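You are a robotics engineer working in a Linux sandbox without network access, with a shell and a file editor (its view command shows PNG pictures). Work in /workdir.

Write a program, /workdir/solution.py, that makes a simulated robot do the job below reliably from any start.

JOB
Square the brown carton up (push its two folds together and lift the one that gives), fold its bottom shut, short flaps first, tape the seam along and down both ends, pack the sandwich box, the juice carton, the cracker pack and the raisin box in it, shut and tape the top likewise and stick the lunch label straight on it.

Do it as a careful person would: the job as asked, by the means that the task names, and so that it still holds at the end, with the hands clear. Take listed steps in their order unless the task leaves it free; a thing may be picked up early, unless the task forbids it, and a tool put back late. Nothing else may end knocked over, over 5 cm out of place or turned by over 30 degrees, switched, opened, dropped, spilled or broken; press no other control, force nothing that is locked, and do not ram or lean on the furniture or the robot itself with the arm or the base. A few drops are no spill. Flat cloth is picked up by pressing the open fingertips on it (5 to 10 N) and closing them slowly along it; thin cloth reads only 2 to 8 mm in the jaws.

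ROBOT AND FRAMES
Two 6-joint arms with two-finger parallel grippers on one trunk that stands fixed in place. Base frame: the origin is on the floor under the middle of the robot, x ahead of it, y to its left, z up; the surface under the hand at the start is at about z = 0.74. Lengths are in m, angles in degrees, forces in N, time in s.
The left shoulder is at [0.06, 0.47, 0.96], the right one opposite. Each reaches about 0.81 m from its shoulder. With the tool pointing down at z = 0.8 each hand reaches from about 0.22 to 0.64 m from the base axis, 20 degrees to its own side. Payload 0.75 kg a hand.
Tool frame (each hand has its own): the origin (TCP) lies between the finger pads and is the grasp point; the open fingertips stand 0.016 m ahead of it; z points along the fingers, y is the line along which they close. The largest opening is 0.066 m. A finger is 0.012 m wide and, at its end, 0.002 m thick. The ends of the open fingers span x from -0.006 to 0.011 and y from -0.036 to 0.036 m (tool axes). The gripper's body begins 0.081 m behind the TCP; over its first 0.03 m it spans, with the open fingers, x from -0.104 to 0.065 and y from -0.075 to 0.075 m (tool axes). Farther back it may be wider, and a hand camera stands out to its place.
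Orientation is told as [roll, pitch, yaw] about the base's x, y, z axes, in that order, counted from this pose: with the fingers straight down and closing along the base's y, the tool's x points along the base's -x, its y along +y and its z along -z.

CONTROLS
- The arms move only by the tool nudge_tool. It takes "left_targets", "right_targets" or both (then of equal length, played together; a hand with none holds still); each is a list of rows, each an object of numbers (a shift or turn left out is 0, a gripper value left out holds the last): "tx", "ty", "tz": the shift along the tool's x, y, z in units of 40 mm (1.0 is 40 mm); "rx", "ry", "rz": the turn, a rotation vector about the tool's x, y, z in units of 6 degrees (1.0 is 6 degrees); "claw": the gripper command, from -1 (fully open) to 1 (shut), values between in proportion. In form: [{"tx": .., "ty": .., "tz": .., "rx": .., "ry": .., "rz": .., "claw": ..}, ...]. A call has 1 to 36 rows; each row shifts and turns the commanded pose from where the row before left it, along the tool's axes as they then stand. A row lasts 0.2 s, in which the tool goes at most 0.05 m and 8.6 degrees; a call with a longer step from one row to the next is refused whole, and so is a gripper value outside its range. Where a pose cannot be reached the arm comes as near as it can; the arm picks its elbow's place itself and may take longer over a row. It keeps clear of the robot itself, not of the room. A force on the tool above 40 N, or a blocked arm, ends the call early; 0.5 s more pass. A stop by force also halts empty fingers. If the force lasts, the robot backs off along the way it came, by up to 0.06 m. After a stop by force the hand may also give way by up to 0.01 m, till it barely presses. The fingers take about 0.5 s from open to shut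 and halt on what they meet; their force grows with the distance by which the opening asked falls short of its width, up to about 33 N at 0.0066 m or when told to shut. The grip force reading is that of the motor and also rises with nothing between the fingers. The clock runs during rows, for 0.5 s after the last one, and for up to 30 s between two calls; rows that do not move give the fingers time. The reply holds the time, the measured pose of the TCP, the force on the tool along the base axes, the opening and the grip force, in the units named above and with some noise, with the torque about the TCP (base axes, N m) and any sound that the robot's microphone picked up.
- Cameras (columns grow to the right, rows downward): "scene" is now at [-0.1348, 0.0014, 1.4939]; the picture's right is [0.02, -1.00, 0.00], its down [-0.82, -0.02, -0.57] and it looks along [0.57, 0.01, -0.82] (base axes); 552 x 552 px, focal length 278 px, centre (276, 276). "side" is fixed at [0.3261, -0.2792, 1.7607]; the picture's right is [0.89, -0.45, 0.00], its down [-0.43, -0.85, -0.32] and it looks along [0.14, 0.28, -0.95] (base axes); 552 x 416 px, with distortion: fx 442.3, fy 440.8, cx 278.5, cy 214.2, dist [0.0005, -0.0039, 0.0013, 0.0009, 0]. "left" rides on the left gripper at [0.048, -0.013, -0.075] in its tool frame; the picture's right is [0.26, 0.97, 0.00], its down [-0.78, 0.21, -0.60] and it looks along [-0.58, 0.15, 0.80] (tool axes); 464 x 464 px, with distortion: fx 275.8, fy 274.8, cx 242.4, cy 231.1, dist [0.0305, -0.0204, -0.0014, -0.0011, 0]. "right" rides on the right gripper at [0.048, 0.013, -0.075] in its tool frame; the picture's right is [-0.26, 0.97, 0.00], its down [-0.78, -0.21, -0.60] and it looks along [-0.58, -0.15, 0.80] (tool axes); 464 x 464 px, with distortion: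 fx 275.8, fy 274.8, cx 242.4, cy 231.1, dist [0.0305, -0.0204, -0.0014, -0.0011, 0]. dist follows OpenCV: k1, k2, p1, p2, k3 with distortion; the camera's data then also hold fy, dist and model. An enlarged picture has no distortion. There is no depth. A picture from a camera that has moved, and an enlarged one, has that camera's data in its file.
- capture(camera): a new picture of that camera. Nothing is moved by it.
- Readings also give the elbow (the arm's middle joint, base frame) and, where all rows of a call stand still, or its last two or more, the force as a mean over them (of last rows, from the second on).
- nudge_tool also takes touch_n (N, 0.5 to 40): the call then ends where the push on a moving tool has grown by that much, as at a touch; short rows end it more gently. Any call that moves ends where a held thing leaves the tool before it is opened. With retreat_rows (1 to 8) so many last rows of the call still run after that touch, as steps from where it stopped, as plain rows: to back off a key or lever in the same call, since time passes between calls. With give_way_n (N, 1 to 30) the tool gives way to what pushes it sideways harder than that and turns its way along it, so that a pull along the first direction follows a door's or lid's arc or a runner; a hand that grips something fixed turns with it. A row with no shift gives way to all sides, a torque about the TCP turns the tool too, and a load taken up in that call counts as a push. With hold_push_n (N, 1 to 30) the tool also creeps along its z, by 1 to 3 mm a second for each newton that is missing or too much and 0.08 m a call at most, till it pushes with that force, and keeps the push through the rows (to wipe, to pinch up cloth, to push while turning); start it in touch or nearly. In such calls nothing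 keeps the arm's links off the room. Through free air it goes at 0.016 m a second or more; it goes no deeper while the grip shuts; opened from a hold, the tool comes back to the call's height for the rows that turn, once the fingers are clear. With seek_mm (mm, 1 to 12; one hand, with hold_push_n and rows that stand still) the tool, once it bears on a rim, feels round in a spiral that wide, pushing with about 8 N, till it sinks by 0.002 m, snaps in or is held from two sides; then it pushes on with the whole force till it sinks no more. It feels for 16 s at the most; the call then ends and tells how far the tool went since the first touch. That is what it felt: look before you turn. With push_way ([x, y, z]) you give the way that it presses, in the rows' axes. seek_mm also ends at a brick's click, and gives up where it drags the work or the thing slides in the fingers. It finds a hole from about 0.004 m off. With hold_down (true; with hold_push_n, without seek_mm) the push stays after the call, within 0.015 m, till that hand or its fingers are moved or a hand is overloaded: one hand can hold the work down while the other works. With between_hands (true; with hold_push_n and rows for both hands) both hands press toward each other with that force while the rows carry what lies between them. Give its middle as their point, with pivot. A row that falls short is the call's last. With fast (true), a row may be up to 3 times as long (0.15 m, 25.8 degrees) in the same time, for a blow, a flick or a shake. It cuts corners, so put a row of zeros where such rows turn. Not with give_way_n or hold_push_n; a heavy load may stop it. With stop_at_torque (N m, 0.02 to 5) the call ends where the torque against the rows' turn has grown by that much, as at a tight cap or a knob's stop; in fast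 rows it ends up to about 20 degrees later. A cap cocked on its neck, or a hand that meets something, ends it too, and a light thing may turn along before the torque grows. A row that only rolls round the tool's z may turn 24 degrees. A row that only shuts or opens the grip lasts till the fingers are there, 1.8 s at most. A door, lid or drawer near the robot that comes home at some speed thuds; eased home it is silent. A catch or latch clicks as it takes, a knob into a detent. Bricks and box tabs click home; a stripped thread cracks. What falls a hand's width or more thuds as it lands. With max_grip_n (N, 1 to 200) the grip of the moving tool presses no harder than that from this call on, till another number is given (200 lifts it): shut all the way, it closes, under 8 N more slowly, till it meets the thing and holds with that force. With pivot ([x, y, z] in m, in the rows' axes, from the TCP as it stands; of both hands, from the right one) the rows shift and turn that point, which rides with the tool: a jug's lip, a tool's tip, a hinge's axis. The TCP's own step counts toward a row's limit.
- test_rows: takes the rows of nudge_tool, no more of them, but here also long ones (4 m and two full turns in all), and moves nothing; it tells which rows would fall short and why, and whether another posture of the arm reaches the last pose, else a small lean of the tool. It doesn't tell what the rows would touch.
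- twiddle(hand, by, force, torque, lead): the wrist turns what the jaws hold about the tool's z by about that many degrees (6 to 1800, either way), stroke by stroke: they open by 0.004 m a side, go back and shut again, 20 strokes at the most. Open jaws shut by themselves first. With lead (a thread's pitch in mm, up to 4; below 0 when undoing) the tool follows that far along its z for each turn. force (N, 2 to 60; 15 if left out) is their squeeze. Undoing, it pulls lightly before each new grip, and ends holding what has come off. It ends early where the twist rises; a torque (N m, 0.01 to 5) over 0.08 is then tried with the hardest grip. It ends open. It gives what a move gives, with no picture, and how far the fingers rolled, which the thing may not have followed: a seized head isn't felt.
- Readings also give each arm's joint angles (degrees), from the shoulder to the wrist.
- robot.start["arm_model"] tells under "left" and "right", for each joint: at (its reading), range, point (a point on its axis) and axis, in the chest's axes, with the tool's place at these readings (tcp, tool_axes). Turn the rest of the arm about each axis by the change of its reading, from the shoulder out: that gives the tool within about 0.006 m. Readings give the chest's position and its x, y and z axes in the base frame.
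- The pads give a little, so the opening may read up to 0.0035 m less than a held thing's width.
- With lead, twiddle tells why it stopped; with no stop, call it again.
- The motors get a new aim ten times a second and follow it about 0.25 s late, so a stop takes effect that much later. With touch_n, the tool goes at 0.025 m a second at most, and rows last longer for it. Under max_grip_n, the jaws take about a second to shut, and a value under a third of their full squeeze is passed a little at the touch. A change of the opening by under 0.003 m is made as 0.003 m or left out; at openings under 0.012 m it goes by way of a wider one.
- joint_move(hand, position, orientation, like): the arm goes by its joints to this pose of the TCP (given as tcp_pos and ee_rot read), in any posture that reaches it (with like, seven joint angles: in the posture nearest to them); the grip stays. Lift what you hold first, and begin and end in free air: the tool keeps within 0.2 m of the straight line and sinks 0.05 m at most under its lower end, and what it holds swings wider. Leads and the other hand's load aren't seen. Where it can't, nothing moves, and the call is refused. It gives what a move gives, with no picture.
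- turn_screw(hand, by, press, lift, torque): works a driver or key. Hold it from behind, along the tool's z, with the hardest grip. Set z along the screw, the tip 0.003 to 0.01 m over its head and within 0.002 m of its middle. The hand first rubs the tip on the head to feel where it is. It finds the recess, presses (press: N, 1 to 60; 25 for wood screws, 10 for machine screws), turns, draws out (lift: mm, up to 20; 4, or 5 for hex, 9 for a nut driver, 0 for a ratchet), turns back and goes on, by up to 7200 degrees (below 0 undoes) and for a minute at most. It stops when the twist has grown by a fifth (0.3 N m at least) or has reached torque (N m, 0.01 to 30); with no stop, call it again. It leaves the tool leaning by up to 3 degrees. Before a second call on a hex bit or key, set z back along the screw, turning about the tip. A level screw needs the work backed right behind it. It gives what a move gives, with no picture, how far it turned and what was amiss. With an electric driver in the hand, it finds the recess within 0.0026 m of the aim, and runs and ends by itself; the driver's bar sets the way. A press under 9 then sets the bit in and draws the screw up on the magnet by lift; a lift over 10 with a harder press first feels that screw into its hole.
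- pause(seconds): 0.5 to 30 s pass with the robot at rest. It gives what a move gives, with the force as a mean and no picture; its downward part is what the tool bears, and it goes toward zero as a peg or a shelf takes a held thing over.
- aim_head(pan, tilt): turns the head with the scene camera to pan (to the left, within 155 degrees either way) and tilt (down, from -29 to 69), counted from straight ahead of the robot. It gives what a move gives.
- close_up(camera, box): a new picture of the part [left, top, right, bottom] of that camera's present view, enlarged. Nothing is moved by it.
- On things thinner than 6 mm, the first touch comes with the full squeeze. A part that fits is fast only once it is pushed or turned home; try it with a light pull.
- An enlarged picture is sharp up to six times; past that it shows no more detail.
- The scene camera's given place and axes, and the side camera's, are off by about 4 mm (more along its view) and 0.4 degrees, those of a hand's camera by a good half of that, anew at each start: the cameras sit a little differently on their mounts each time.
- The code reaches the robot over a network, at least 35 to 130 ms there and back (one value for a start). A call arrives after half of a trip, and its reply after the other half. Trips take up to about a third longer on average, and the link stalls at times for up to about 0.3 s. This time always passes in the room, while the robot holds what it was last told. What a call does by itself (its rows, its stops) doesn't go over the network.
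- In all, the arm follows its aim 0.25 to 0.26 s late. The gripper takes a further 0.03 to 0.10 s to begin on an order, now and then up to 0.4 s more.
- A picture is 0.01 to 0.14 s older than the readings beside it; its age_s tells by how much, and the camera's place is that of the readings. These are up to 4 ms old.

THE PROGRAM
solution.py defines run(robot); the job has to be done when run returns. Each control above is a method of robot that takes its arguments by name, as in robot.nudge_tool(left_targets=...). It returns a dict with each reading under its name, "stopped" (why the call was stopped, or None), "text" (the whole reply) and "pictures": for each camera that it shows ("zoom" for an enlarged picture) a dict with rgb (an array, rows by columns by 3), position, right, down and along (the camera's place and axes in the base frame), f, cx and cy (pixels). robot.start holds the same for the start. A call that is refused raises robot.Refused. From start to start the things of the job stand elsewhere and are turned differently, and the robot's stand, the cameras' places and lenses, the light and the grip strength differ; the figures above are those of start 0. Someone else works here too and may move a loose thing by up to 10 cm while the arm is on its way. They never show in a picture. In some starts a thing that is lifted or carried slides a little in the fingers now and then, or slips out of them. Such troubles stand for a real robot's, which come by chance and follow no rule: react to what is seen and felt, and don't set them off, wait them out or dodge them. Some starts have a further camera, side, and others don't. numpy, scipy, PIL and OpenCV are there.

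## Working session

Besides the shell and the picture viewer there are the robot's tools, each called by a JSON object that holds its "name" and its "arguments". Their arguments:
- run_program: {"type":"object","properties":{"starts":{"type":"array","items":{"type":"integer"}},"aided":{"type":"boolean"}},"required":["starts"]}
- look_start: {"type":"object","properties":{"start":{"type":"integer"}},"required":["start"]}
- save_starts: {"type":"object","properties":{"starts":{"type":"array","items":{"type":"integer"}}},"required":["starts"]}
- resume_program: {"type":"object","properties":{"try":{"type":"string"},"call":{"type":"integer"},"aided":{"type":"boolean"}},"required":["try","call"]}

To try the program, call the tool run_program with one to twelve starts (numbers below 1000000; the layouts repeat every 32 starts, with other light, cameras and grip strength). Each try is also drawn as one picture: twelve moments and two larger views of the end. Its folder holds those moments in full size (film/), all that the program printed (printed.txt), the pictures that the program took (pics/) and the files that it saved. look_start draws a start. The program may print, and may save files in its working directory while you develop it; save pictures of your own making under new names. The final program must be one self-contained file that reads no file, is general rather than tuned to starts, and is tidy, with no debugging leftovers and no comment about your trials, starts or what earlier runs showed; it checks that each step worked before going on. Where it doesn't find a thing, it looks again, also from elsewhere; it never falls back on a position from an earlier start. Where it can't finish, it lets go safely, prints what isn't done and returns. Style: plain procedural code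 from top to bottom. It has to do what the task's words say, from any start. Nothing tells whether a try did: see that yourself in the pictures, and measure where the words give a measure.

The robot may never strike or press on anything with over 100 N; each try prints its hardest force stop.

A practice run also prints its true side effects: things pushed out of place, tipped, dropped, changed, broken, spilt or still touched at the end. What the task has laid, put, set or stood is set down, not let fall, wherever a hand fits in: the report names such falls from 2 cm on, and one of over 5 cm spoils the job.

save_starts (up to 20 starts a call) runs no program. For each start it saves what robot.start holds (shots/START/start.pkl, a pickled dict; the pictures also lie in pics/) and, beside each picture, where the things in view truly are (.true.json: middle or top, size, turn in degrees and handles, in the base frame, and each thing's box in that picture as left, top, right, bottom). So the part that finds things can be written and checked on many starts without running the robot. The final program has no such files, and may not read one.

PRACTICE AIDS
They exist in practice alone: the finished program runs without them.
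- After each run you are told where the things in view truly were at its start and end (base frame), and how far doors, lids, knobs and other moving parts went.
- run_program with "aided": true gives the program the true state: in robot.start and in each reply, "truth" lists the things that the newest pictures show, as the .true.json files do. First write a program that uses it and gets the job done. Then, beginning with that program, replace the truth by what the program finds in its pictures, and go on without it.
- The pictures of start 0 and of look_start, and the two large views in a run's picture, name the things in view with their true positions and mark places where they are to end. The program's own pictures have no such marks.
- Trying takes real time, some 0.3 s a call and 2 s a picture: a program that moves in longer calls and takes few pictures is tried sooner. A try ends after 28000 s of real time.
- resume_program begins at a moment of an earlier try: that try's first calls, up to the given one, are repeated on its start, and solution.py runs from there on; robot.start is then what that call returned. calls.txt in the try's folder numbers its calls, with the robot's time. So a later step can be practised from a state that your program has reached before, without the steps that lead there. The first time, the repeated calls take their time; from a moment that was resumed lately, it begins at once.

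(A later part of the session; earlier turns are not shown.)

```bash
cd /workdir && cat src/00_base.py
```

```text
"""Square up, tape, pack, shut and label a lunch carton with two arms."""
from contextlib import suppress
from itertools import product

import cv2
import numpy as np
from scipy.ndimage import map_coordinates
from scipy.spatial.transform import Rotation

X, Y, Z = np.eye(3)
TABLE = 0.74
HANDS = ("left", "right")
SIDE = {"left": -1, "right": 1}
S = {}  # what the program knows: readings, commands, calibration


class Trouble(Exception):
    """A step cannot be done."""


MISHAPS = (Trouble, ValueError, IndexError, cv2.error)  # a picture that makes no sense can upset the arithmetic


# ---------------------------------------------------------------- geometry

def sind(a):
    return np.sin(np.radians(a))


def cosd(a):
    return np.cos(np.radians(a))


def atand(y, x):
    return np.degrees(np.arctan2(y, x))


def wrap(a, period=360):
    return (a + period / 2) % period - period / 2


def norm(v):
    return float(np.linalg.norm(v))


def unit(v):
    return np.asarray(v, float) / norm(v)


def vec(*v):
    return np.array(v, float)


def rx(a):
    c, s = cosd(a), sind(a)
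    return np.array([[1, 0, 0], [0, c, -s], [0, s, c]])


def ry(a):
    c, s = cosd(a), sind(a)
    return np.array([[c, 0, s], [0, 1, 0], [-s, 0, c]])


def rz(a):
    c, s = cosd(a), sind(a)
    return np.array([[c, -s, 0], [s, c, 0], [0, 0, 1]])


def turn(vector):
    return Rotation.from_rotvec(vector, degrees=True).as_matrix()


def rotvec(R):
    return Rotation.from_matrix(R).as_rotvec(degrees=True)


def heading(azimuth, tilt=90):
    """A direction at this azimuth, tilted this far from straight down."""
    return vec(cosd(azimuth) * sind(tilt), sind(azimuth) * sind(tilt), -cosd(tilt))


def axes(z, x=None, y=None):
    """Tool axes with the fingers along z, and x or y as near as can be to the given one."""
    z = unit(z)
    if y is not None:
        x = np.cross(y, z)
    x = unit(x - z * np.dot(x, z))
    return np.column_stack([x, np.cross(z, x), z])


def tip_at(point, R):
    """The tool pose that has the fingertips at this point."""
    return point - 0.016 * R[:, 2], R


def blend(a, b, t):
    return a[0] + (b[0] - a[0]) * t, a[1] @ turn(rotvec(a[1].T @ b[1]) * t)


def compose(a, b):
    return a[0] + a[1] @ b[0], a[1] @ b[1]


def inverse(a):
    return -a[1].T @ a[0], a[1].T


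def shifted(pose, by):
    return pose[0] + by, pose[1]


# -------------------------------------------------------------- kinematics

DOWN = np.diag([-1.0, 1.0, -1.0])
Q_LOW = vec(-175, -104, 2, -175, -105, -175)
Q_HIGH = vec(175, 70, 178, 175, 126, 175)
UPPER_ARM = vec(0.05955, 0, 0.3)
FOREARM, HAND = 0.3, 0.1997
SAG = vec(0, 0.11, 0.09, 0.5, 0.2, 0.5)  # degrees per N m of the arm's own weight
GIVE = vec(0.76, 0.22, 0.24, 0.65, 0.2, 5.5)  # degrees per N m from outside
FRICTION = vec(0.08, 0.66, 0.4, 0.14, 0.18, 0.12)  # degrees by which a moving joint trails


def shoulder(hand):
    return vec(0.06, -0.47 * SIDE[hand], 0.96)


def bearing(hand, point):
    d = point - shoulder(hand)
    return atand(d[1], d[0])


def links(hand, q):
    """The joints' axes and places, and the tool's pose."""
    s = SIDE[hand]
    waist = rz(s * q[0])
    upper = waist @ ry(q[1])
    fore = upper @ ry(q[2])
    fork = fore @ rz(s * q[3])
    R = fork @ ry(q[4]) @ rz(s * q[5])
    top = shoulder(hand)
    elbow = top + upper @ UPPER_ARM
    wrist = elbow + FOREARM * fore[:, 2]
    axis = np.array([s * Z, waist[:, 1], waist[:, 1], s * fore[:, 2], fork[:, 1], s * R[:, 2]])
    return axis, np.array([top, top, elbow, wrist, wrist, wrist]), (wrist + HAND * R[:, 2], R)


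def forward(hand, q):
    return links(hand, q)[2]


def arm_angles(hand, wrist):
    """The first three joint angles that put the wrist here, or as near as the arm reaches."""
    d, upper = wrist - shoulder(hand), norm(UPPER_ARM)
    c = np.clip((d @ d - upper ** 2 - FOREARM ** 2) / (2 * upper * FOREARM), -1, 1)
    bend, crook = np.degrees(np.arccos(c)), atand(UPPER_ARM[0], UPPER_ARM[2])
    lift = atand(np.hypot(d[0], d[1]), d[2]) - atand(FOREARM * sind(bend), upper + FOREARM * c) - crook
    return vec(SIDE[hand] * atand(d[1], d[0]), lift, bend + crook)


def postures(hand, pose, margin=0.0):
    """The sets of joint angles that reach this pose."""
    s, wrist = SIDE[hand], pose[0] - HAND * pose[1][:, 2]
    if norm(wrist - shoulder(hand)) > norm(UPPER_ARM) + FOREARM:
        return []
    arm = arm_angles(hand, wrist)
    M = (rz(s * arm[0]) @ ry(arm[1] + arm[2])).T @ pose[1]
    pitch = np.degrees(np.arccos(np.clip(M[2, 2], -1, 1)))
    both = [vec(*arm, s * atand(f * M[1, 2], f * M[0, 2]), f * pitch, s * atand(f * M[2, 1], -f * M[2, 0])) for f in (1, -1)]
    return [q for q in both if np.all(q > Q_LOW + margin) and np.all(q < Q_HIGH - margin)]


def nearest_posture(hand, pose, like):
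    found = postures(hand, pose)
    if not found:
        raise Trouble(f"the {hand} hand cannot reach {np.round(pose[0], 3)}")
    return min(found, key=lambda q: np.abs(q - like).sum())


def ease(hand, poses, pitch=1):
    """The posture from which the arm best follows these poses, and how many degrees it has to spare.

    A wrist that is pitched to the same side as `pitch` is preferred.
    """
    best = (None, -90)
    for first in postures(hand, poses[0]):
        way = [first]
        for pose in poses[1:]:
            way += sorted(postures(hand, pose), key=lambda q: np.abs(q - way[-1]).sum())[:1]
        if len(way) == len(poses):
            way = np.array(way)
            jump = np.abs(np.diff(way, axis=0)).max(initial=0)
            spare = min((way - Q_LOW).min(), (Q_HIGH - way).min(), (way[:, 4] * np.sign(first[4])).min() - 10, way[:, 2].min() - 20, 70 - jump)
            spare = min(spare, 25 if first[4] * pitch > 0 else 18) - np.abs(way[:, [3, 5]]).mean() / 20
            best = max(best, (first, spare), key=lambda b: b[1])
    return best


def droop(hand, q):
    """How far the joints give way under the arm's weight and its load."""
    axis, at, (p, R) = links(hand, q)
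    top, elbow, wrist = at[1], at[2], at[3]
    masses = [(1, 0.8, top + 0.75 * (elbow - top)), (2, 1.11, elbow + 0.49 * (wrist - elbow)),
              (4, 0.53, wrist + 0.058 * R[:, 2]), (5, 0.59, wrist + R @ vec(-0.024, 0, 0.112))]
    torque = np.zeros(6)
    for last, mass, centre in masses:
        torque[:last + 1] += (np.cross(centre - at, -9.81 * mass * Z) * axis).sum(1)[:last + 1]
    mass, centre = S["load"][hand]
    outside = np.cross(p + R @ centre - at, -9.81 * mass * Z) - np.cross(p + R @ S["point"][hand] - at, S["push"][hand])
    return SAG * torque + GIVE * (outside * axis).sum(1)


# ------------------------------------------------------------------ motion

def call(name, **arguments):
    try:
        reply = getattr(S["robot"], name)(**arguments)
    except S["robot"].Refused as refusal:
        raise stop(str(refusal))
    if "left_tcp_pos" in reply:
        S["reading"] = reply
    return reply


def read_joints(hand):
    return np.delete(S["reading"][hand + "_joint angles"], 2)


def read_pose(hand):
    r = S["reading"]
    return np.array(r[hand + "_tcp_pos"]), Rotation.from_euler("xyz", r[hand + "_ee_rot"], degrees=True).as_matrix() @ DOWN


def corrected(hand, q, pose, offset):
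    """A pose as read, put right by the offsets of the joints."""
    return compose(compose(forward(hand, q + offset), inverse(forward(hand, q))), pose)


def pose_of(hand):
    """Where the tool truly is."""
    return corrected(hand, read_joints(hand), read_pose(hand), S["offset"][hand])


def aim_of(hand):
    """Where the tool was last meant to be."""
    return forward(hand, S["aim"][hand])


def width_of(hand):
    return S["reading"][hand + "_gripper_width"]


def force_on(hand):
    return np.array(S["reading"][hand + "_ft_force"])


def begin(robot):
    S.clear()
    S.update(robot=robot, reading=robot.start, aim={}, sent={}, lean={}, load={}, push={}, point={}, order={}, lost={},
             offset={}, mount={}, head=np.zeros(6), things={}, at={}, held={}, holding=None, without={}, drags=0, misses=0, done=[], doubts=[])
    for hand in HANDS:
        S["offset"][hand], S["mount"][hand] = np.zeros(6), np.zeros(6)
        S["load"][hand], S["point"][hand] = (0.0, np.zeros(3)), 0.016 * Z
        take_stock(hand)


def take_stock(hand):
    """Start afresh from where the arm has come to rest."""
    S["aim"][hand] = read_joints(hand) + S["offset"][hand]
    S["sent"][hand], S["lean"][hand], S["push"][hand] = read_pose(hand), np.zeros(6), np.zeros(3)
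    S["order"][hand], S["lost"][hand] = read_joints(hand), True


def command_for(hand, q):
    """The joint command that brings the arm truly to q, against sag and friction."""
    order = q - S["offset"][hand] - droop(hand, q)
    S["lean"][hand] = np.clip(S["lean"][hand] + (order - S["order"][hand]) / 0.15, -1, 1)
    S["aim"][hand], S["order"][hand] = q, order
    return np.clip(order + FRICTION * S["lean"][hand], Q_LOW + 0.2, Q_HIGH - 0.2)


def swing(hand, q):
    """Go by the joints; this also tells the arm its command anew after a stop."""
    order = command_for(hand, q)
    p, R = forward(hand, order)
    angles = Rotation.from_matrix(R @ DOWN).as_euler("xyz", degrees=True)
    reply = call("joint_move", hand=hand, position=p.tolist(), orientation=angles.tolist(),
                 like=np.insert(order, 2, 0).tolist())
    S["sent"][hand], S["lost"][hand] = (p, R), False
    if reply["stopped"]:
        raise stop(reply["stopped"])


def stop(why):
    for hand in HANDS:
        take_stock(hand)
        if "left the tool" in why:
            let_go(hand)
    return Trouble(f"a move was cut short ({why.split(';')[0]})")


def wake(hand):
    if S["lost"][hand]:
        with suppress(Trouble):
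            swing(hand, S["aim"][hand])


def row_count(a, b, speed, spin):
    return int(np.ceil(max(norm(b[0] - a[0]) / speed, norm(rotvec(a[1].T @ b[1])) / spin) / 0.2 - 1e-6))


def move(left=None, right=None, speed=0.12, spin=32, rest=0, grip=None, push=None, least=1, **options):
    """Take one hand or both through these poses on straight lines, pushing with the given forces."""
    ways = {h: [w] if isinstance(w, tuple) else list(w) for h, w in zip(HANDS, (left, right)) if w is not None}
    for h in ways:
        wake(h)
    steps = {h: [] for h in ways}
    last = {h: aim_of(h) for h in ways}
    for goals in zip(*ways.values()):
        n = max([least] + [row_count(last[h], g, speed, spin) for h, g in zip(ways, goals)])
        for h, g in zip(ways, goals):
            steps[h] += [blend(last[h], g, (k + 1) / n) for k in range(n)]
            last[h] = g
    joints, orders = {}, {}
    for h in ways:
        joints[h] = [S["aim"][h]]
        for pose in steps[h]:
            joints[h].append(nearest_posture(h, pose, joints[h][-1]))
    for h in ways:
        orders[h] = []
        pushes = np.linspace(S["push"][h], (push or {}).get(h, S["push"][h]), len(joints[h]))
        for q, S["push"][h] in zip(joints[h][1:], pushes[1:]):
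            orders[h].append(forward(h, command_for(h, q)))
        orders[h] += orders[h][-1:] * rest
    play(orders, grip or {}, options)


def play(orders, grip, options):
    lines = {h: [S["sent"][h]] for h in orders}
    for goals in zip(*orders.values()):
        n = max([1] + [row_count(lines[h][-1], g, 0.24, 42) for h, g in zip(orders, goals)])
        for h, g in zip(orders, goals):
            lines[h] += [blend(lines[h][-1], g, (k + 1) / n) for k in range(n)]
    total = len(next(iter(lines.values()))) - 1
    for first in range(0, total, 36):
        parts = {h: line[first:first + 37] for h, line in lines.items()}
        targets = {h + "_targets": [as_row(a, b, grip.get(h)) for a, b in zip(part, part[1:])] for h, part in parts.items()}
        reply = call("nudge_tool", **targets, **options)
        if reply["stopped"] or "out of reach" in reply["text"]:
            raise stop(reply["stopped"] or "out of reach")
        for h, part in parts.items():
            S["sent"][h] = part[-1]


def as_row(a, b, opening):
    units = np.r_[a[1].T @ (b[0] - a[0]) / 0.04, rotvec(a[1].T @ b[1]) / 6]
    row = dict(zip(("tx", "ty", "tz", "rx", "ry", "rz"), units.tolist()))
    if opening is not None:
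        row["claw"] = float(np.clip(1 - 2 * opening / 0.066, -1, 1))
    return row


def go(hand, way, grip=None, push=None, **options):
    move(**{hand: way}, grip=None if grip is None else {hand: grip}, push=None if push is None else {hand: push}, **options)


def step(hand, by, **options):
    go(hand, shifted(aim_of(hand), by), **options)


def check_free(hand, limit):
    """Make sure that nothing has held this hand up on its way down."""
    if (pose_of(hand)[0] - aim_of(hand)[0])[2] > limit:
        raise Trouble(f"the {hand} hand has met something")


def jaws(hand, opening, rows=3, **options):
    """Open or shut the fingers to this width; returns the width they have come to."""
    reply = call("nudge_tool", **{hand + "_targets": [as_row(S["sent"][hand], S["sent"][hand], opening)] * rows}, **options)
    if reply["stopped"]:
        raise stop(reply["stopped"])
    return width_of(hand)


# ------------------------------------------------------ ways through free air

CORNERS = np.array([[i, j, k] for i in (0, 1) for j in (0, 1) for k in (0, 1)], float)
GRIPPER = np.vstack([np.linspace(a, b, 4) * (1, s, 1) for s in (-1, 1) for a, b in (
    ((0, 0, 16), (20, 20, -50)), ((0, 36, 16), (20, 55, -50)), ((0, 36, 16), (-20, 55, -50)), ((20, 76, -74), (20, 10, -74)),
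    ((-20, 76, -74), (-20, 10, -74)), ((20, 76, -98), (-20, 76, -98)), ((65, 24, -70), (65, 24, -90)),
    ((-50, 22, -110), (-104, 22, -96)), ((-113, 22, -120), (-60, 22, -137)), ((35, 35, -110), (35, 35, -205)),
    ((-35, 35, -110), (-35, 35, -205)))]) / 1000
HAND_BOXES = np.array([((0, 0, -30), (20, 50, 46)), ((0, 0, -86), (20, 76, 12)), ((-24, 0, -103), (89, 24, 34)), ((0, 0, -155), (35, 35, 50))]) / 1000
FURNITURE = [((vec(0, 0, TABLE - 1), np.eye(3)), vec(2, 2, 1))]
DECK = vec(0.19, 0, 0.835)  # the front edge of the robot's deck
BODY = [((vec(*middle), np.eye(3)), vec(*half)) for middle, half in (  # the robot's deck, its mast and the feet of its arms
    (DECK - (1, 0, 1), (1, 2, 1)), ((-0.2, 0, 1.2), (0.08, 0.06, 0.4)),
    ((0.06, -0.47, 0.83), (0.11, 0.09, 0.085)), ((0.06, 0.47, 0.83), (0.11, 0.09, 0.085)))]
HOME = {h: vec(0.22, -0.42 * SIDE[h], 1.24) for h in HANDS}  # a place for the wrist that is clear of everything


def placed(pose, points):
    return pose[0] + points @ pose[1].T


def lattice(low, high, spacing=0.03):
    """Points all over a box."""
    lines = [np.unique(np.linspace(a, b, int((b - a) / spacing) + 2)) for a, b in zip(low, high)]
    return np.stack(np.meshgrid(*lines), -1).reshape(-1, 3)


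def footprint(x, half):
    """Points all over a rectangle, deep enough in the table to tell how far it overlaps a thing."""
    return placed((vec(x[0], x[1], TABLE - 0.1), rz(x[2])), lattice((-half[0], -half[1], 0), (*half, 0), 0.014))


def mark(name, pose, low, high):
    """Note a box that the arms have to keep clear of, in the axes of this pose; it reaches down to the floor."""
    low = (*low[:2], -TABLE)
    S["things"][name] = (compose(pose, (np.add(low, high) / 2, np.eye(3))), np.subtract(high, low) / 2)


def take_up(hand, name, points, load=(0.0, np.zeros(3))):
    """Note that this hand holds a thing that takes up these points in the tool's axes."""
    S["holding"], S["held"], S["load"][hand], S["taken at"] = name, {hand: points}, load, aim_of(hand)
    S["things"].pop(name, None)


def let_go(hand):
    S["holding"], S["held"], S["load"][hand] = None, {}, (0.0, np.zeros(3))


def gap_to(points, boxes):
    """The least distance of the points from these boxes, each given by its pose and half sides."""
    middles, turns, halves = (np.array(part) for part in zip(*[(p, R, half) for (p, R), half in boxes]))
    out = np.abs((points - middles[:, None]) @ turns) - halves[:, None]
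    return (np.linalg.norm(np.maximum(out, 0), axis=2) + np.minimum(out.max(2), 0)).min()


def arm_boxes(hand):
    _, at, (p, R) = links(hand, S["aim"][hand])
    forearm = ((at[2] + at[3]) / 2, axes(at[3] - at[2], x=Z)), vec(0.035, 0.035, 0.17)
    return [((p + R @ middle, R), half) for middle, half in HAND_BOXES] + [forearm]


def obstacles(hand):
    """The boxes that this hand keeps clear of: the room, the robot's body and its other arm."""
    return FURNITURE + BODY + list(S["things"].values()) + arm_boxes(HANDS[hand == "left"])


def clearance(hand, q, boxes):
    _, at, pose = links(hand, q)
    forearm = np.linspace(at[2], at[3], 5) - 0.035 * Z
    return gap_to(np.vstack([placed(pose, GRIPPER), placed(pose, S["held"].get(hand, GRIPPER[:1])), forearm]), boxes)


def wrist_of(hand, q):
    return links(hand, q)[1][3]


def leg(hand, a, b):
    """Postures on the way from a to b, the wrist on a straight line and its joints turning evenly."""
    first, last = wrist_of(hand, a), wrist_of(hand, b)
    count = int(max(np.abs(b - a).max() / 7, norm(last - first) / 0.035)) + 1
    return [np.r_[arm_angles(hand, first + (last - first) * t), (a + (b - a) * t)[3:]] for t in np.arange(1, count + 1) / count]


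def route(hand, start, end):
    """The shortest chain of legs that keeps clear of the things, by way of raised postures where needed."""
    stops, boxes = [start, end], obstacles(hand)
    for q in (start, end):
        out = [wrist_of(hand, q) - shoulder(hand) + up * Z for up in (0.06, 0.12, 0.2)]
        wrists = [shoulder(hand) + d * min(1, 0.53 / norm(d)) for d in out] + [HOME[hand]]
        stops += [np.r_[arm_angles(hand, w), q[3:]] for w in wrists]
    gaps = [clearance(hand, q, boxes) for q in stops]
    queue, done = [(0, 0, [])], set()
    while True:
        queue.sort(key=lambda entry: entry[0])
        cost, at, legs = queue.pop(0)
        if at == 1:
            return legs
        if at in done:
            continue
        done.add(at)
        for to in set(range(len(stops))) - done:
            way = leg(hand, stops[at], stops[to])
            need = min(0.03, gaps[at] - 0.003 if at == 0 else 1, gaps[to] - 0.003 if to == 1 else 1)
            short = max(0, need - min(clearance(hand, q, boxes) for q in way))
            queue.append((cost + len(way) + 2 + 10000 * short, to, legs + way))


def travel(hand, end, grip=None):
    """Go through free air to this posture; the wrist passes its stretched posture only at home, by its joints."""
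    wake(hand)
    S["push"][hand] = np.zeros(3)
    if S["aim"][hand][4] * end[4] < 0:
        before, after = (np.r_[arm_angles(hand, HOME[hand]), 0, s * 22 * np.sign(end[4]), end[5]] for s in (-1, 1))
        travel(hand, before, grip)
        swing(hand, after)
    play({hand: [forward(hand, command_for(hand, q)) for q in route(hand, S["aim"][hand], end)]}, {hand: grip}, {})
    if norm(pose_of(hand)[0] - aim_of(hand)[0]) > 0.008:
        note("TROUBLE astray", hand, pose_of(hand)[0] - aim_of(hand)[0])
        swing(hand, end)


def approach(hand, poses, grip=None):
    """Travel to the first of these poses, in the posture from which the arm best follows the rest."""
    q = ease(hand, poses, S["aim"][hand][4])[0]
    if q is None:
        raise Trouble(f"the {hand} hand cannot reach {np.round(poses[-1][0], 3)}")
    travel(hand, q, grip)


def park(*hands):
    for hand in hands:
        home = np.r_[arm_angles(hand, HOME[hand]), 0, 100, 0]
        if np.abs(S["aim"][hand] - home).max() > 5:
            travel(hand, home)


def lack(room, wanted):
    """A penalty for having less room than wanted; it grows steeply where hardly any is left."""
    return (max(0.0, wanted - room) ** 2 + 100 * max(0.0, 0.3 * wanted - room) ** 2) * 1e4


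def crowding(points, wanted=0.02, but=("carton",)):
    """A penalty for points that come near the things, but for those named."""
    return lack(gap_to(points, [box for name, box in S["things"].items() if name not in but]), wanted)


def strain(hand, poses, but=("carton",)):
    """A penalty for poses at the limits of the arm, or with little room round the hand."""
    stretch = max(norm(p - HAND * R[:, 2] - shoulder(hand)) for p, R in poses)
    points = np.vstack([placed(pose, GRIPPER) for pose in poses])
    room = crowding(points, 0.02, but) + lack(gap_to(points, BODY), 0.02)
    return lack(0.575 - stretch, 0.05) + lack(ease(hand, poses)[1] / 1000, 0.005) + room
```

```bash
cd /workdir && cat src/10_vision.py src/30_things.py src/80_run.py
```

```text
# ----------------------------------------------------------------- cameras

LENS = vec(0.048, 0, -0.075)  # about where a hand's camera sits in its tool frame


def project(cam, points):
    d = np.asarray(points, float) - cam["position"]
    depth = np.maximum(d @ cam["along"], 0.01)
    x, y = d @ cam["right"] / depth, d @ cam["down"] / depth
    if cam.get("dist") is not None:
        k1, k2, p1, p2, _ = cam["dist"]
        r = np.minimum(x * x + y * y, 1.5)
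        gain = 1 + k1 * r + k2 * r * r
        x, y = x * gain + 2 * p1 * x * y + p2 * (r + 2 * x * x), y * gain + p1 * (r + 2 * y * y) + 2 * p2 * x * y
    return np.stack([cam["cx"] + cam["f"] * x, cam["cy"] + cam.get("fy", cam["f"]) * y], -1)


def ray(cam, pixels):
    pixels = np.asarray(pixels, float)
    x = x0 = (pixels[..., 0] - cam["cx"]) / cam["f"]
    y = y0 = (pixels[..., 1] - cam["cy"]) / cam.get("fy", cam["f"])
    if cam.get("dist") is not None:
        k1, k2, p1, p2, _ = cam["dist"]
        for _ in range(3):
            r = x * x + y * y
            gain = 1 + k1 * r + k2 * r * r
            x, y = (x0 - 2 * p1 * x * y - p2 * (r + 2 * x * x)) / gain, (y0 - p1 * (r + 2 * y * y) - 2 * p2 * x * y) / gain
    return np.multiply.outer(x, cam["right"]) + np.multiply.outer(y, cam["down"]) + cam["along"]


def on_level(cam, pixels, z):
    d = ray(cam, pixels)
    return cam["position"] + d * ((z - cam["position"][2]) / d[..., 2])[..., None]


def carried(cam, by):
    """The camera, moved by a rigid motion."""
    turned = {k: by[1] @ cam[k] for k in ("right", "down", "along")}
    return dict(cam, position=by[0] + by[1] @ cam["position"], **turned)


def remounted(cam, error):
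    """The camera, shifted and turned in its own axes."""
    A = np.column_stack([cam["right"], cam["down"], cam["along"]])
    R = turn(A @ error[3:])
    return carried(cam, (cam["position"] - R @ cam["position"] + A @ error[:3], R))


def hand_camera(raw, offset, mount):
    hand, q = raw["hand"], raw["joints"]
    return remounted(carried(raw, compose(forward(hand, q + offset), inverse(forward(hand, q)))), mount)


def raw_hand_picture(hand):
    picture = call("capture", camera=hand)["pictures"][hand]
    return dict(picture, hand=hand, joints=read_joints(hand))


def hand_picture(hand):
    return hand_camera(raw_hand_picture(hand), S["offset"][hand], S["mount"][hand])


def aim_head(pan, tilt):
    call("aim_head", pan=pan, tilt=tilt)
    S["view"] = call("capture", camera="scene")["pictures"]["scene"]


def raw_head_picture(point, radius):
    view = S["view"]
    half = int(np.clip(radius * view["f"] / ((point - view["position"]) @ view["along"]), 20, 270))
    u, v = np.clip(project(view, point), half, np.array(view["rgb"].shape[1::-1]) - half).astype(int).tolist()
    return call("close_up", camera="scene", box=[u - half, v - half, u + half, v + half])["pictures"]["zoom"]


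def head_picture(point, radius):
    """An enlarged picture from the head of what lies round this point."""
    return remounted(raw_head_picture(point, radius), S["head"])


def shades(cam):
    """Per pixel: how far red outweighs blue, how far it outweighs green, and the brightness."""
    if "shades" not in cam:
        f = cv2.GaussianBlur(cam["rgb"].astype(np.float32), (0, 0), 0.7)
        total = f.sum(2) + 12
        cam["shades"] = (f[..., 0] - f[..., 2]) / total, (f[..., 0] - f[..., 1]) / total, total / 3
    return cam["shades"]


def slab(origin, a, b, c):
    return origin + CORNERS @ np.array([a, b, c])


def cover(cam, solids):
    """The pixels that those of these convex solids take up that lie before the camera."""
    mask = np.zeros(cam["rgb"].shape[:2], np.uint8)
    for solid in solids[((solids - cam["position"]) @ cam["along"]).min(1) > 0.02]:
        hull = cv2.convexHull(np.clip(np.round((project(cam, solid) - 0.5) * 8), -3e4, 3e4).astype(np.int32))
        cv2.fillConvexPoly(mask, hull, 1, shift=3)
    return mask > 0


def grown(mask, by):
    kernel = cv2.getStructuringElement(cv2.MORPH_ELLIPSE, (2 * abs(by) + 1,) * 2)
    return (cv2.dilate if by > 0 else cv2.erode)(mask.astype(np.uint8), kernel) > 0


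def outline(cam, solids, spacing=5):
    """Points on the outline of the solids: a function that gives them in space, their pixels and their normals."""
    height, width = cam["rgb"].shape[:2]
    sides, owner, part, normals = [], [], [], []
    for k, corners in enumerate(project(cam, solids)):
        hull = cv2.convexHull(corners.astype(np.float32), returnPoints=False).ravel()
        a = corners[hull]
        d = np.roll(a, -1, 0) - a
        length = np.linalg.norm(d, axis=1) + 1e-9
        n = np.c_[d[:, 1], -d[:, 0]] / length[:, None]
        n *= np.sign(((a - corners.mean(0)) * n).sum(1))[:, None]
        sides.append((n, (a * n).sum(1)))
        for i, count in enumerate((np.minimum(length, 600) / spacing).astype(int)):
            owner += [(k, hull[i], hull[(i + 1) % len(hull)])] * count
            part += [(j + 0.5) / count for j in range(count)]
            normals += [n[i]] * count
    owner, part, normals = np.array(owner, int).reshape(-1, 3), np.array(part)[:, None], np.array(normals).reshape(-1, 2)

    def in_space(s):
        return s[owner[:, 0], owner[:, 1]] * (1 - part) + s[owner[:, 0], owner[:, 2]] * part

    pixels = project(cam, in_space(solids))
    keep = (pixels.min(1) > 3) & (pixels[:, 0] < width - 3) & (pixels[:, 1] < height - 3)
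    for k, (n, reach) in enumerate(sides):
        keep &= (((pixels + 0.4 * normals) @ n.T - reach).max(1) > 0) | (owner[:, 0] == k)
    owner, part = owner[keep], part[keep]
    return in_space, pixels[keep], normals[keep]


def edge_offsets(inside, usable, pixels, normals, reach):
    """How far along each normal `inside` turns negative, and whether it does so within reach."""
    s = np.arange(-reach - 3, reach + 3.01, 0.5)
    at = pixels[:, None] + normals[:, None] * s[None, :, None] - 0.5
    at = [at[..., 1], at[..., 0]]
    v = map_coordinates(inside, at, order=1, mode="nearest")
    ok = map_coordinates(usable.astype(np.float32), at, order=1) > 0.9
    here, there = v[:, 6:-7], v[:, 7:-6]
    edge = (here > 0) & (there <= 0) & (v[:, :-13] > 0) & (v[:, 13:] < 0) & ok[:, :-13] & ok[:, 13:] & ok[:, 6:-7]
    offset = s[6:-7] + 0.5 * here / np.maximum(here - there, 1e-6)
    best = np.arange(len(v)), np.where(edge, np.abs(offset), 1e3).argmin(1)
    return offset[best], edge[best]


def fit_outlines(views, start, spread, reaches, mean=None):
    """Adjust numbers till model outlines lie on the edges seen.

    A view is (model, inside, usable, numbers): model(x) gives a camera and solids and depends on x[numbers].
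    Returns the numbers and, per view, the share and the count of outline points that found their edge.
    """
    x, spread = np.array(start, float), np.array(spread, float)
    mean = x.copy() if mean is None else mean
    for reach in reaches:
        blocks = []
        for model, inside, usable, numbers in views:
            in_space, pixels, normals = outline(*model(x))
            offset, found = edge_offsets(inside, usable, pixels, normals, reach)
            slopes = np.zeros((len(pixels), len(x)))
            for i in numbers:
                cam, solids = model(x + np.eye(len(x))[i] * spread[i] / 100)
                slopes[:, i] = ((project(cam, in_space(solids)) - pixels) * normals).sum(1) * 100
            blocks.append((slopes[found], offset[found], usable[pixels[:, 1].astype(int), pixels[:, 0].astype(int)].sum()))
        J, r, d = np.vstack([b[0] for b in blocks]), np.concatenate([b[1] for b in blocks]), np.zeros(len(x))
        for _ in range(8):
            w = 1 / (1 + ((r - J @ d) / max(0.8, reach / 6)) ** 2) ** 2 / 9
            d = np.linalg.solve(J.T @ (J * w[:, None]) + np.eye(len(x)), J.T @ (w * r) - (x - mean) / spread)
        x += d * spread
    hits = np.array([(np.abs(offset - slopes @ d) < 1.8).sum() for slopes, offset, _ in blocks])
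    return x, hits / np.maximum([b[2] for b in blocks], 1), hits


def past_deck(cam):
    """The pixels in which the robot's own deck does not hide the table."""
    return on_level(cam, np.dstack(np.indices(cam["rgb"].shape[:2])[::-1]), DECK[2])[..., 0] > DECK[0] + 0.004


def card_colour(cam, solids):
    """`inside` and `usable` for brown card, from the colours on and round the solids."""
    warm, red, light = shades(cam)
    body = cover(cam, solids)
    on = body & (light > 0.45 * np.percentile(light, 85))
    if on.sum() < 50:
        return np.full(warm.shape, -1, np.float32), np.zeros(warm.shape, bool)
    level = np.median(light[on])
    around = grown(body, 30) & ~body & (light > 0.9 * level)
    plain = np.percentile(warm[around], 30) if around.any() else 0.03
    card = max(np.median(warm[on]), plain + 0.05)
    return warm - (card + plain) / 2, (light > 0.4 * level) & (red < np.median(red[on]) + 0.09) & past_deck(cam)


def plan_view(cam, centre, half, z, scale):
    """The picture redrawn from above for things at height z, and the place of each of its pixels."""
    dy, dx = np.meshgrid(np.arange(half[1], -half[1], -scale), np.arange(half[0], -half[0], -scale))
    places = np.dstack([centre[0] + dx, centre[1] + dy, np.full_like(dx, z)])
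    at = (project(cam, places) - 0.5).astype(np.float32)
    return {"rgb": cv2.remap(cam["rgb"], at[..., 0], at[..., 1], cv2.INTER_LINEAR)}, places


def blobs(mask, least):
    count, labels, stats, _ = cv2.connectedComponentsWithStats(mask.astype(np.uint8), connectivity=4)
    order = sorted(range(1, count), key=lambda k: -stats[k, cv2.CC_STAT_AREA])
    return [labels == k for k in order if stats[k, cv2.CC_STAT_AREA] >= least]


def bounding_box(points):
    """Middle, long side, short side and the long side's direction of the least rectangle round these places."""
    (x, y), (a, b), angle = cv2.minAreaRect((points[:, :2] * 1000).astype(np.float32))
    return vec(x, y, 0) / 1000, max(a, b) / 1000, min(a, b) / 1000, angle if a >= b else angle + 90


# the range of hues, and the least saturation at each of them
COLOURS = {"red": ((-16, 11), (0.28, 0.28)), "orange": ((12, 28), (0.33, 0.33)), "yellow": ((34, 42, 46, 76), (0.62, 0.55, 0.14, 0.14)),
           "blue": ((-155, -125), (0.27, 0.27)), "green": ((105, 160), (0.25, 0.25)), "tape": ((20, 40), (0.56, 0.56)),
           "card": ((20, 46), (0.2, 0.2))}
GLARING = {"orange": (44, 0.22, 0.55), "card": (62, 0.18, 0.45)}  # where red is blown out: the highest hue, the range of saturations


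def hsv(cam):
    """Hue, saturation and brightness, with the colour cast taken out and the whitest things at about 1."""
    if "hsv" not in cam:
        f = cv2.GaussianBlur(cam["rgb"].astype(np.float32), (0, 0), 0.7) + 1
        top, light = f.max(2), np.percentile(f.max(2), 90)
        plain = (f.min(2) > 0.75 * top) & (top > 0.5 * light) & (top < 250)
        white = np.median(f[plain] / top[plain, None], 0) if plain.sum() > 500 else np.ones(3)
        hue, saturation, value = cv2.split(cv2.cvtColor((f / white / light).astype(np.float32), cv2.COLOR_RGB2HSV))
        cam["hsv"] = wrap(hue), saturation, value
    return cam["hsv"]


def colour(cam, name):
    hue, saturation, value = hsv(cam)
    found = (saturation > np.interp(hue, *COLOURS[name], left=2, right=2)) & (value > 0.13)
    if name in GLARING:
        highest, palest, fullest = GLARING[name]
        found |= (cam["rgb"][..., 0] >= 245) & (hue > COLOURS[name][0][0]) & (hue < highest) & (saturation > palest) & (saturation < fullest)
    return found.astype(np.float32)


def under(cam, weights, solids):
    """The sum of the weights over the pixels that these convex solids take up, and the count of those pixels."""
    points = project(cam, solids) - 0.5
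    low = np.clip(np.floor(points.min((0, 1))), 0, weights.shape[::-1]).astype(int)
    high = np.clip(np.ceil(points.max((0, 1))) + 1, 0, weights.shape[::-1]).astype(int)
    if np.any(high <= low):
        return 0.0, 1
    mask = np.zeros((high - low)[::-1], np.uint8)
    for corners in np.clip(np.round((points - low) * 8), -3e4, 3e4).astype(np.int32):
        cv2.fillConvexPoly(mask, cv2.convexHull(corners), 1, shift=3)
    count = cv2.countNonZero(mask)
    return cv2.mean(weights[low[1]:high[1], low[0]:high[0]], mask)[0] * count, max(count, 1)


def share(cam, weights, solids):
    total, count = under(cam, weights, solids)
    return total / count


def climb(score, start, steps, rounds=5):
    """The numbers near the start that score best, by a pattern search with ever smaller steps."""
    x, best = np.array(start, float), score(np.array(start, float))
    for size in 0.5 ** np.arange(rounds):
        for _ in range(12):
            before = best
            for d in np.diag(steps)[np.array(steps) > 0] * size:
                for sign in (1, -1):
                    value = score(x + sign * d)
                    if value > best:
                        x, best = x + sign * d, value
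                        break
            if best == before:
                break
    return x, best


def scattered(cam, mask, near, radius, spacing):
    """Places round this one and level with it, so far apart, that are seen on the mask."""
    offsets = np.arange(-radius, radius + 1e-6, spacing)
    plan = near + np.stack(np.meshgrid(offsets, offsets, [0]), -1).reshape(-1, 3)
    at = project(cam, plan) - 0.5
    return plan[(map_coordinates(mask, [at[:, 1], at[:, 0]], order=1) > 0.5) & (np.linalg.norm(plan - near, axis=1) <= radius)]


def best_of(score, starts, steps, keep=3):
    """Climb from the most promising starts."""
    return max([climb(score, x, steps, 3) for x in sorted(starts, key=score)[-keep:]], key=lambda found: found[1], default=(None, -9))


def looking_at(hand, point, way, distance, dip=0.725):
    """The tool pose from which the hand's camera sees the point this way, at this slope toward the fingers."""
    R = axes(way, x=-Z) @ axes(vec(-dip, -0.26 * dip * SIDE[hand], 1), x=X).T
    return point - distance * way - R @ LENS, R


def views_of(hand, point, radius):
    """Pictures of what lies round this point: from the head, and then from a hand above it."""
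    yield head_picture(point, radius)
    park(*HANDS)
    yield head_picture(point, radius)
    for distance, (azimuth, tilt) in product((0.42, 0.32), ((0, 20), (-40, 35), (40, 35))):
        q = ease(hand, [looking_at(hand, point, heading(bearing(hand, point) + azimuth, tilt), distance, 0.33)])[0]
        if q is not None and clearance(hand, q, obstacles(hand)) > 0.02:
            travel(hand, q, None if hand in S["held"] else 0.066)
            yield hand_picture(hand)


def seek(name, find, hand, point, radius):
    for cam in views_of(hand, point, radius):
        found = find(cam)
        if found is not None:
            return found
    raise Trouble(f"the {name} is not to be seen")


# --------------------------------------------------------- the loose things

def block(centre, sides):
    return (centre + (CORNERS - 0.5) * sides)[None]


def drum(x, y, radius, low, high):
    return np.array([[(x + radius * cosd(a), y + radius * sind(a), z) for a in range(0, 360, 18) for z in (low, high)]])


def lying(x, z):
    """The pose of a thing from its place and yaw on the table."""
    return vec(x[0], x[1], z), rz(x[2])


def numbers_of(pose):
    return vec(pose[0][0], pose[0][1], atand(pose[1][1, 0], pose[1][0, 0]))


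PACKS = {"sandwich box": ("yellow", vec(0.125, 0.052, 0.04)), "juice carton": ("orange", vec(0.118, 0.047, 0.038)),
         "cracker pack": ("blue", vec(0.1, 0.045, 0.028)), "raisin box": ("red", vec(0.062, 0.042, 0.022))}
TRAY_TOP, GUN_LEVEL, LABEL_LEVEL = TABLE + 0.004, TABLE + 0.029, TABLE + 0.075
LEFT_SIDE, RIGHT_SIDE = vec(0.42, 0.33, TABLE), vec(0.43, -0.33, TABLE)
AXLE, ROLLER, ROLLER_RADIUS = vec(0.033, 0.0105, -0.002), vec(0.1415, -0.0505, 0), 0.012
HANDLE = block(vec(-0.093, -0.017, 0), (0.128, 0.02, 0.03))
ROLL, HUB = drum(*AXLE[:2], 0.054, -0.023, 0.025), drum(*AXLE[:2], 0.037, 0.024, 0.025)
STRAND = drum(*ROLLER[:2], ROLLER_RADIUS, -0.023, 0.025)
STRAND[0, 8:16, :2] = 0.06, 0.045
PLATE = np.hstack([ROLL[:, ::2], STRAND[:, ::2]])
LABEL, LABEL_BAND = block(0 * X, (0.114, 0.076, 0)), block(0.045 * X, (0.024, 0.076, 0))


def settle(cam, parts, pose, steps=(0.004, 0.004, 2)):
    """The pose on the table, near this one, at which the solids of all parts best cover their weights."""
    def score(x):
        return sum(under(cam, weights, placed(lying(x, pose[0][2]), solids))[0] for weights, solids in parts)

    return lying(climb(score, numbers_of(pose), steps)[0], pose[0][2])


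def stands_out(cam, mask, pose, solid, margin):
    """How much more of the mask lies on the solid than on and round it."""
    wider = solid + np.sign(solid - solid.mean(1)) * (margin, margin, 0)
    return share(cam, mask, placed(pose, solid)) - share(cam, mask, placed(pose, wider))


def pack_weights(cam, name, near):
    """Above zero on the patches of a pack's colour and of about its size, stripes and letters filled in; zero on the carton."""
    carton = grown(cover(cam, S["carton solids"]), 4)
    mask = np.zeros_like(carton)
    for patch in blobs(colour(cam, PACKS[name][0]) * ~carton, 30):
        if bounding_box(on_level(cam, np.argwhere(patch)[::3, ::-1], near[2]))[1] < 0.21:
            mask |= patch
    stripe = int(min(0.012 * cam["f"] / norm(near - cam["position"]), 35))
    return (grown(grown(mask, stripe), -stripe) - np.float32(0.3)) * ~carton


def find_pack(cam, name, near, radius):
    solid = block(0 * X, PACKS[name][1])
    near = vec(near[0], near[1], TRAY_TOP + PACKS[name][1][2] / 2)
    weights = pack_weights(cam, name, near)
    own = (weights > 0).astype(np.float32)
    starts = [vec(p[0], p[1], yaw) for p in scattered(cam, own, near, radius, 0.014) for yaw in range(0, 180, 30)]
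    x, score = best_of(lambda x: stands_out(cam, own, lying(x, near[2]), solid, 0.018), starts, (0.008, 0.008, 8))
    pose = settle(cam, [(weights, solid)], lying(x, near[2])) if score > 0.25 else None
    return pose if pose and share(cam, own, placed(pose, solid)) > 0.6 else None


def note_pack(name, pose):
    S["at"][name] = pose
    mark(name, pose, -PACKS[name][1] / 2, PACKS[name][1] / 2)


def look_for_packs():
    """Find the one blue thing, and then the other packs and the tray beside it."""
    blue = seek("cracker pack", lambda cam: find_pack(cam, "cracker pack", LEFT_SIDE, 0.36), "left", LEFT_SIDE, 0.34)[0]
    for name in PACKS:
        note_pack(name, seek(name, lambda cam: find_pack(cam, name, blue, 0.18), "left", blue, 0.24))
    a, b = S["at"]["sandwich box"][0], S["at"]["raisin box"][0]
    tray = vec(*(a + b)[:2] / 2, atand(*(a - b)[1::-1]))
    mark("tray", lying(tray, TABLE), (-0.148, -0.085, 0), (0.152, 0.085, 0.01))
    S["left edge"] = footprint(tray, (0.15, 0.085))[:, 1].max() + 0.04


def gun_parts(cam):
    red, tape = colour(cam, "red"), colour(cam, "tape")
    return [(2 * red - 1, HANDLE), (red - 0.5, HUB), (np.maximum(red, tape) - 0.5, ROLL)]


def find_gun(cam):
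    red, tape = colour(cam, "red"), colour(cam, "tape")

    def score(x):
        pose = lying(x, GUN_LEVEL)
        return stands_out(cam, red, pose, HANDLE, 0.02) + share(cam, red, placed(pose, HUB)) / 2 + share(cam, tape, placed(pose, ROLL))

    handles = scattered(cam, red, vec(0.35, -0.28, GUN_LEVEL), 0.3, 0.016)
    x, best = best_of(score, [vec(*(p - rz(yaw) @ HANDLE[0].mean(0))[:2], yaw) for p in handles for yaw in range(-150, -20, 15)], (0.008, 0.008, 4))
    return settle(cam, gun_parts(cam), lying(x, GUN_LEVEL)) if best > 1.15 else None


def note_gun(pose):
    S["at"]["gun"] = pose
    mark("gun", pose, (-0.03, -0.06, -0.029), (0.154, 0.065, 0.029))
    mark("gun handle", pose, (-0.157, -0.027, -0.029), (-0.03, -0.007, 0.015))


def look_for_gun():
    near = seek("tape gun", find_gun, "right", RIGHT_SIDE, 0.33)
    cam = head_picture(near[0], 0.18)
    note_gun(settle(cam, gun_parts(cam), near))


def label_parts(cam):
    green = colour(cam, "green")
    return [(np.maximum(green, hsv(cam)[2] > 0.68) - 0.5, LABEL), (green - 0.5, LABEL_BAND)]


def find_label(cam, near, radius, yaws=range(-75, 76, 15)):
    """The label lying level with this place; its x runs from the white end to the green one."""
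    parts, bands = label_parts(cam), scattered(cam, colour(cam, "green"), near, radius, 0.01)
    starts = [vec(*(p - 0.045 * heading(yaw))[:2], yaw) for p in bands for yaw in yaws]
    x, score = best_of(lambda x: sum(share(cam, weights, placed(lying(x, near[2]), solid)) for weights, solid in parts), starts, (0.006, 0.006, 6))
    return settle(cam, parts, lying(x, near[2])) if score > 0.45 else None


def look_for_feeder():
    near = seek("label", lambda cam: find_label(cam, vec(0.53, -0.3, LABEL_LEVEL), 0.3), "right", RIGHT_SIDE, 0.33)
    cam = head_picture(near[0], 0.11)
    S["at"]["label"] = settle(cam, label_parts(cam), near)
    mark("feeder", S["at"]["label"], (-0.057, -0.06, -0.075), (0.086, 0.06, 0.001))


def look_for_table_edge():
    """Find where the bright table top begins in front of the robot, and keep the work off its back."""
    plan, places = plan_view(head_picture(vec(0.3, 0, TABLE), 0.45), vec(0.3, 0), (0.14, 0.4), TABLE, 0.003)
    light = shades(plan)[2]
    bright = (light > 0.8 * np.percentile(light[:15], 85)).mean(1) > 0.1
    S["edge"] = places[np.argmin(np.r_[bright[:-1], False]), 0, 0]
    back = max(0.58, S["edge"] + 0.34, footprint(S["carton"], FLAT)[:, 0].max() + 0.01)
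    mark("back", (back * X + TABLE * Z, np.eye(3)), (0, -0.22), (0.3, 0.21, 0.27))


def look_for_brown_things():
    """Note what the head sees of the carton's colour that is not the carton."""
    cam = head_picture(vec(0.5, -0.03, TABLE + 0.08), 0.45)
    others = grown(grown(colour(cam, "card") > 0, -1), 3) & ~grown(cover(cam, flat_solids(*S["carton"])), 8)
    S["brown things"] = cam, others.astype(np.float32)


def survey():
    look_for_brown_things()
    look_for_table_edge()
    look_for_packs()
    look_for_gun()
    look_for_feeder()


# ------------------------------------------------------------------ the job

def withdraw():
    """After a mishap: free both hands, raise them, and put the tape gun back."""
    if S["holding"] not in (None, "label"):
        hand = next(iter(S["held"]))
        if width_of(hand) < 0.008:
            let_go(hand)
    for hand in HANDS:
        S["point"][hand] = 0.016 * Z
        take_stock(hand)
        with suppress(Trouble):
            wake(hand)
            if hand not in S["held"]:
                jaws(hand, min(width_of(hand) + 0.015, 0.066), max_grip_n=200)
            step(hand, 0.05 * Z - 0.02 * aim_of(hand)[1][:, 2], push=0 * Z, speed=0.06)
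    if S["holding"] == "gun":
        lay_gun()
    park(*HANDS)


def put_back():
    """Set down what is still held, where it was taken from."""
    for hand in list(S["held"]):
        approach(hand, [shifted(S["taken at"], 0.07 * Z), S["taken at"]])
        go(hand, S["taken at"], speed=0.05)
        jaws(hand, min(width_of(hand) + 0.02, 0.066))
        let_go(hand)


def see_to(step_of_job, *arguments):
    """Repeat a step till it is seen to be done; each round looks first and acts only if it has to."""
    why = "it does not come out right"
    for _ in range(12):
        try:
            if step_of_job(*arguments):
                return
        except MISHAPS as trouble:
            why = trouble
            note("TROUBLE", trouble)
            print(f"Starting the step anew, since {trouble}.")
            with suppress(*MISHAPS):
                withdraw()
    raise Trouble(why)


def get_ready():
    if "carton" not in S:
        calibrate()
    survey()
    return True


JOB = [("find the things", get_ready),
       ("square the carton up", square_up),
       ("stand it bottom up", stand_bottom_up),
       ("fold the short bottom flaps", fold_short_flaps, "bottom up"),
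       ("turn it for taping", turn_for_taping, "bottom up"),
       ("fold the long bottom flaps", fold_long_flaps, "bottom up"),
       ("tape the bottom", tape_seam, "bottom up"),
       ("lay it on its end", lay_on_end),
       ("stand it upright", stand_upright),
       *[("pack the " + name, pack, name) for name in PACKS],
       ("fold the short top flaps", fold_short_flaps, "upright"),
       ("turn it for taping", turn_for_taping, "upright"),
       ("fold the long top flaps", fold_long_flaps, "upright"),
       ("tape the top", tape_seam, "upright"),
       ("stick the label on", stick_label)]


def run(robot):
    begin(robot)
    for k, (_, *step_of_job) in enumerate(JOB):
        try:
            see_to(*step_of_job)
        except Trouble as trouble:
            for tidy_up in (put_back, withdraw):
                with suppress(*MISHAPS):
                    tidy_up()
            print(f"Stopped, since {trouble}. Not done:", "; ".join(name for name, *_ in JOB[k:]))
            return
    print("The carton is packed, taped and labelled" + "".join("; but " + doubt for doubt in S["doubts"]) + ".")
```

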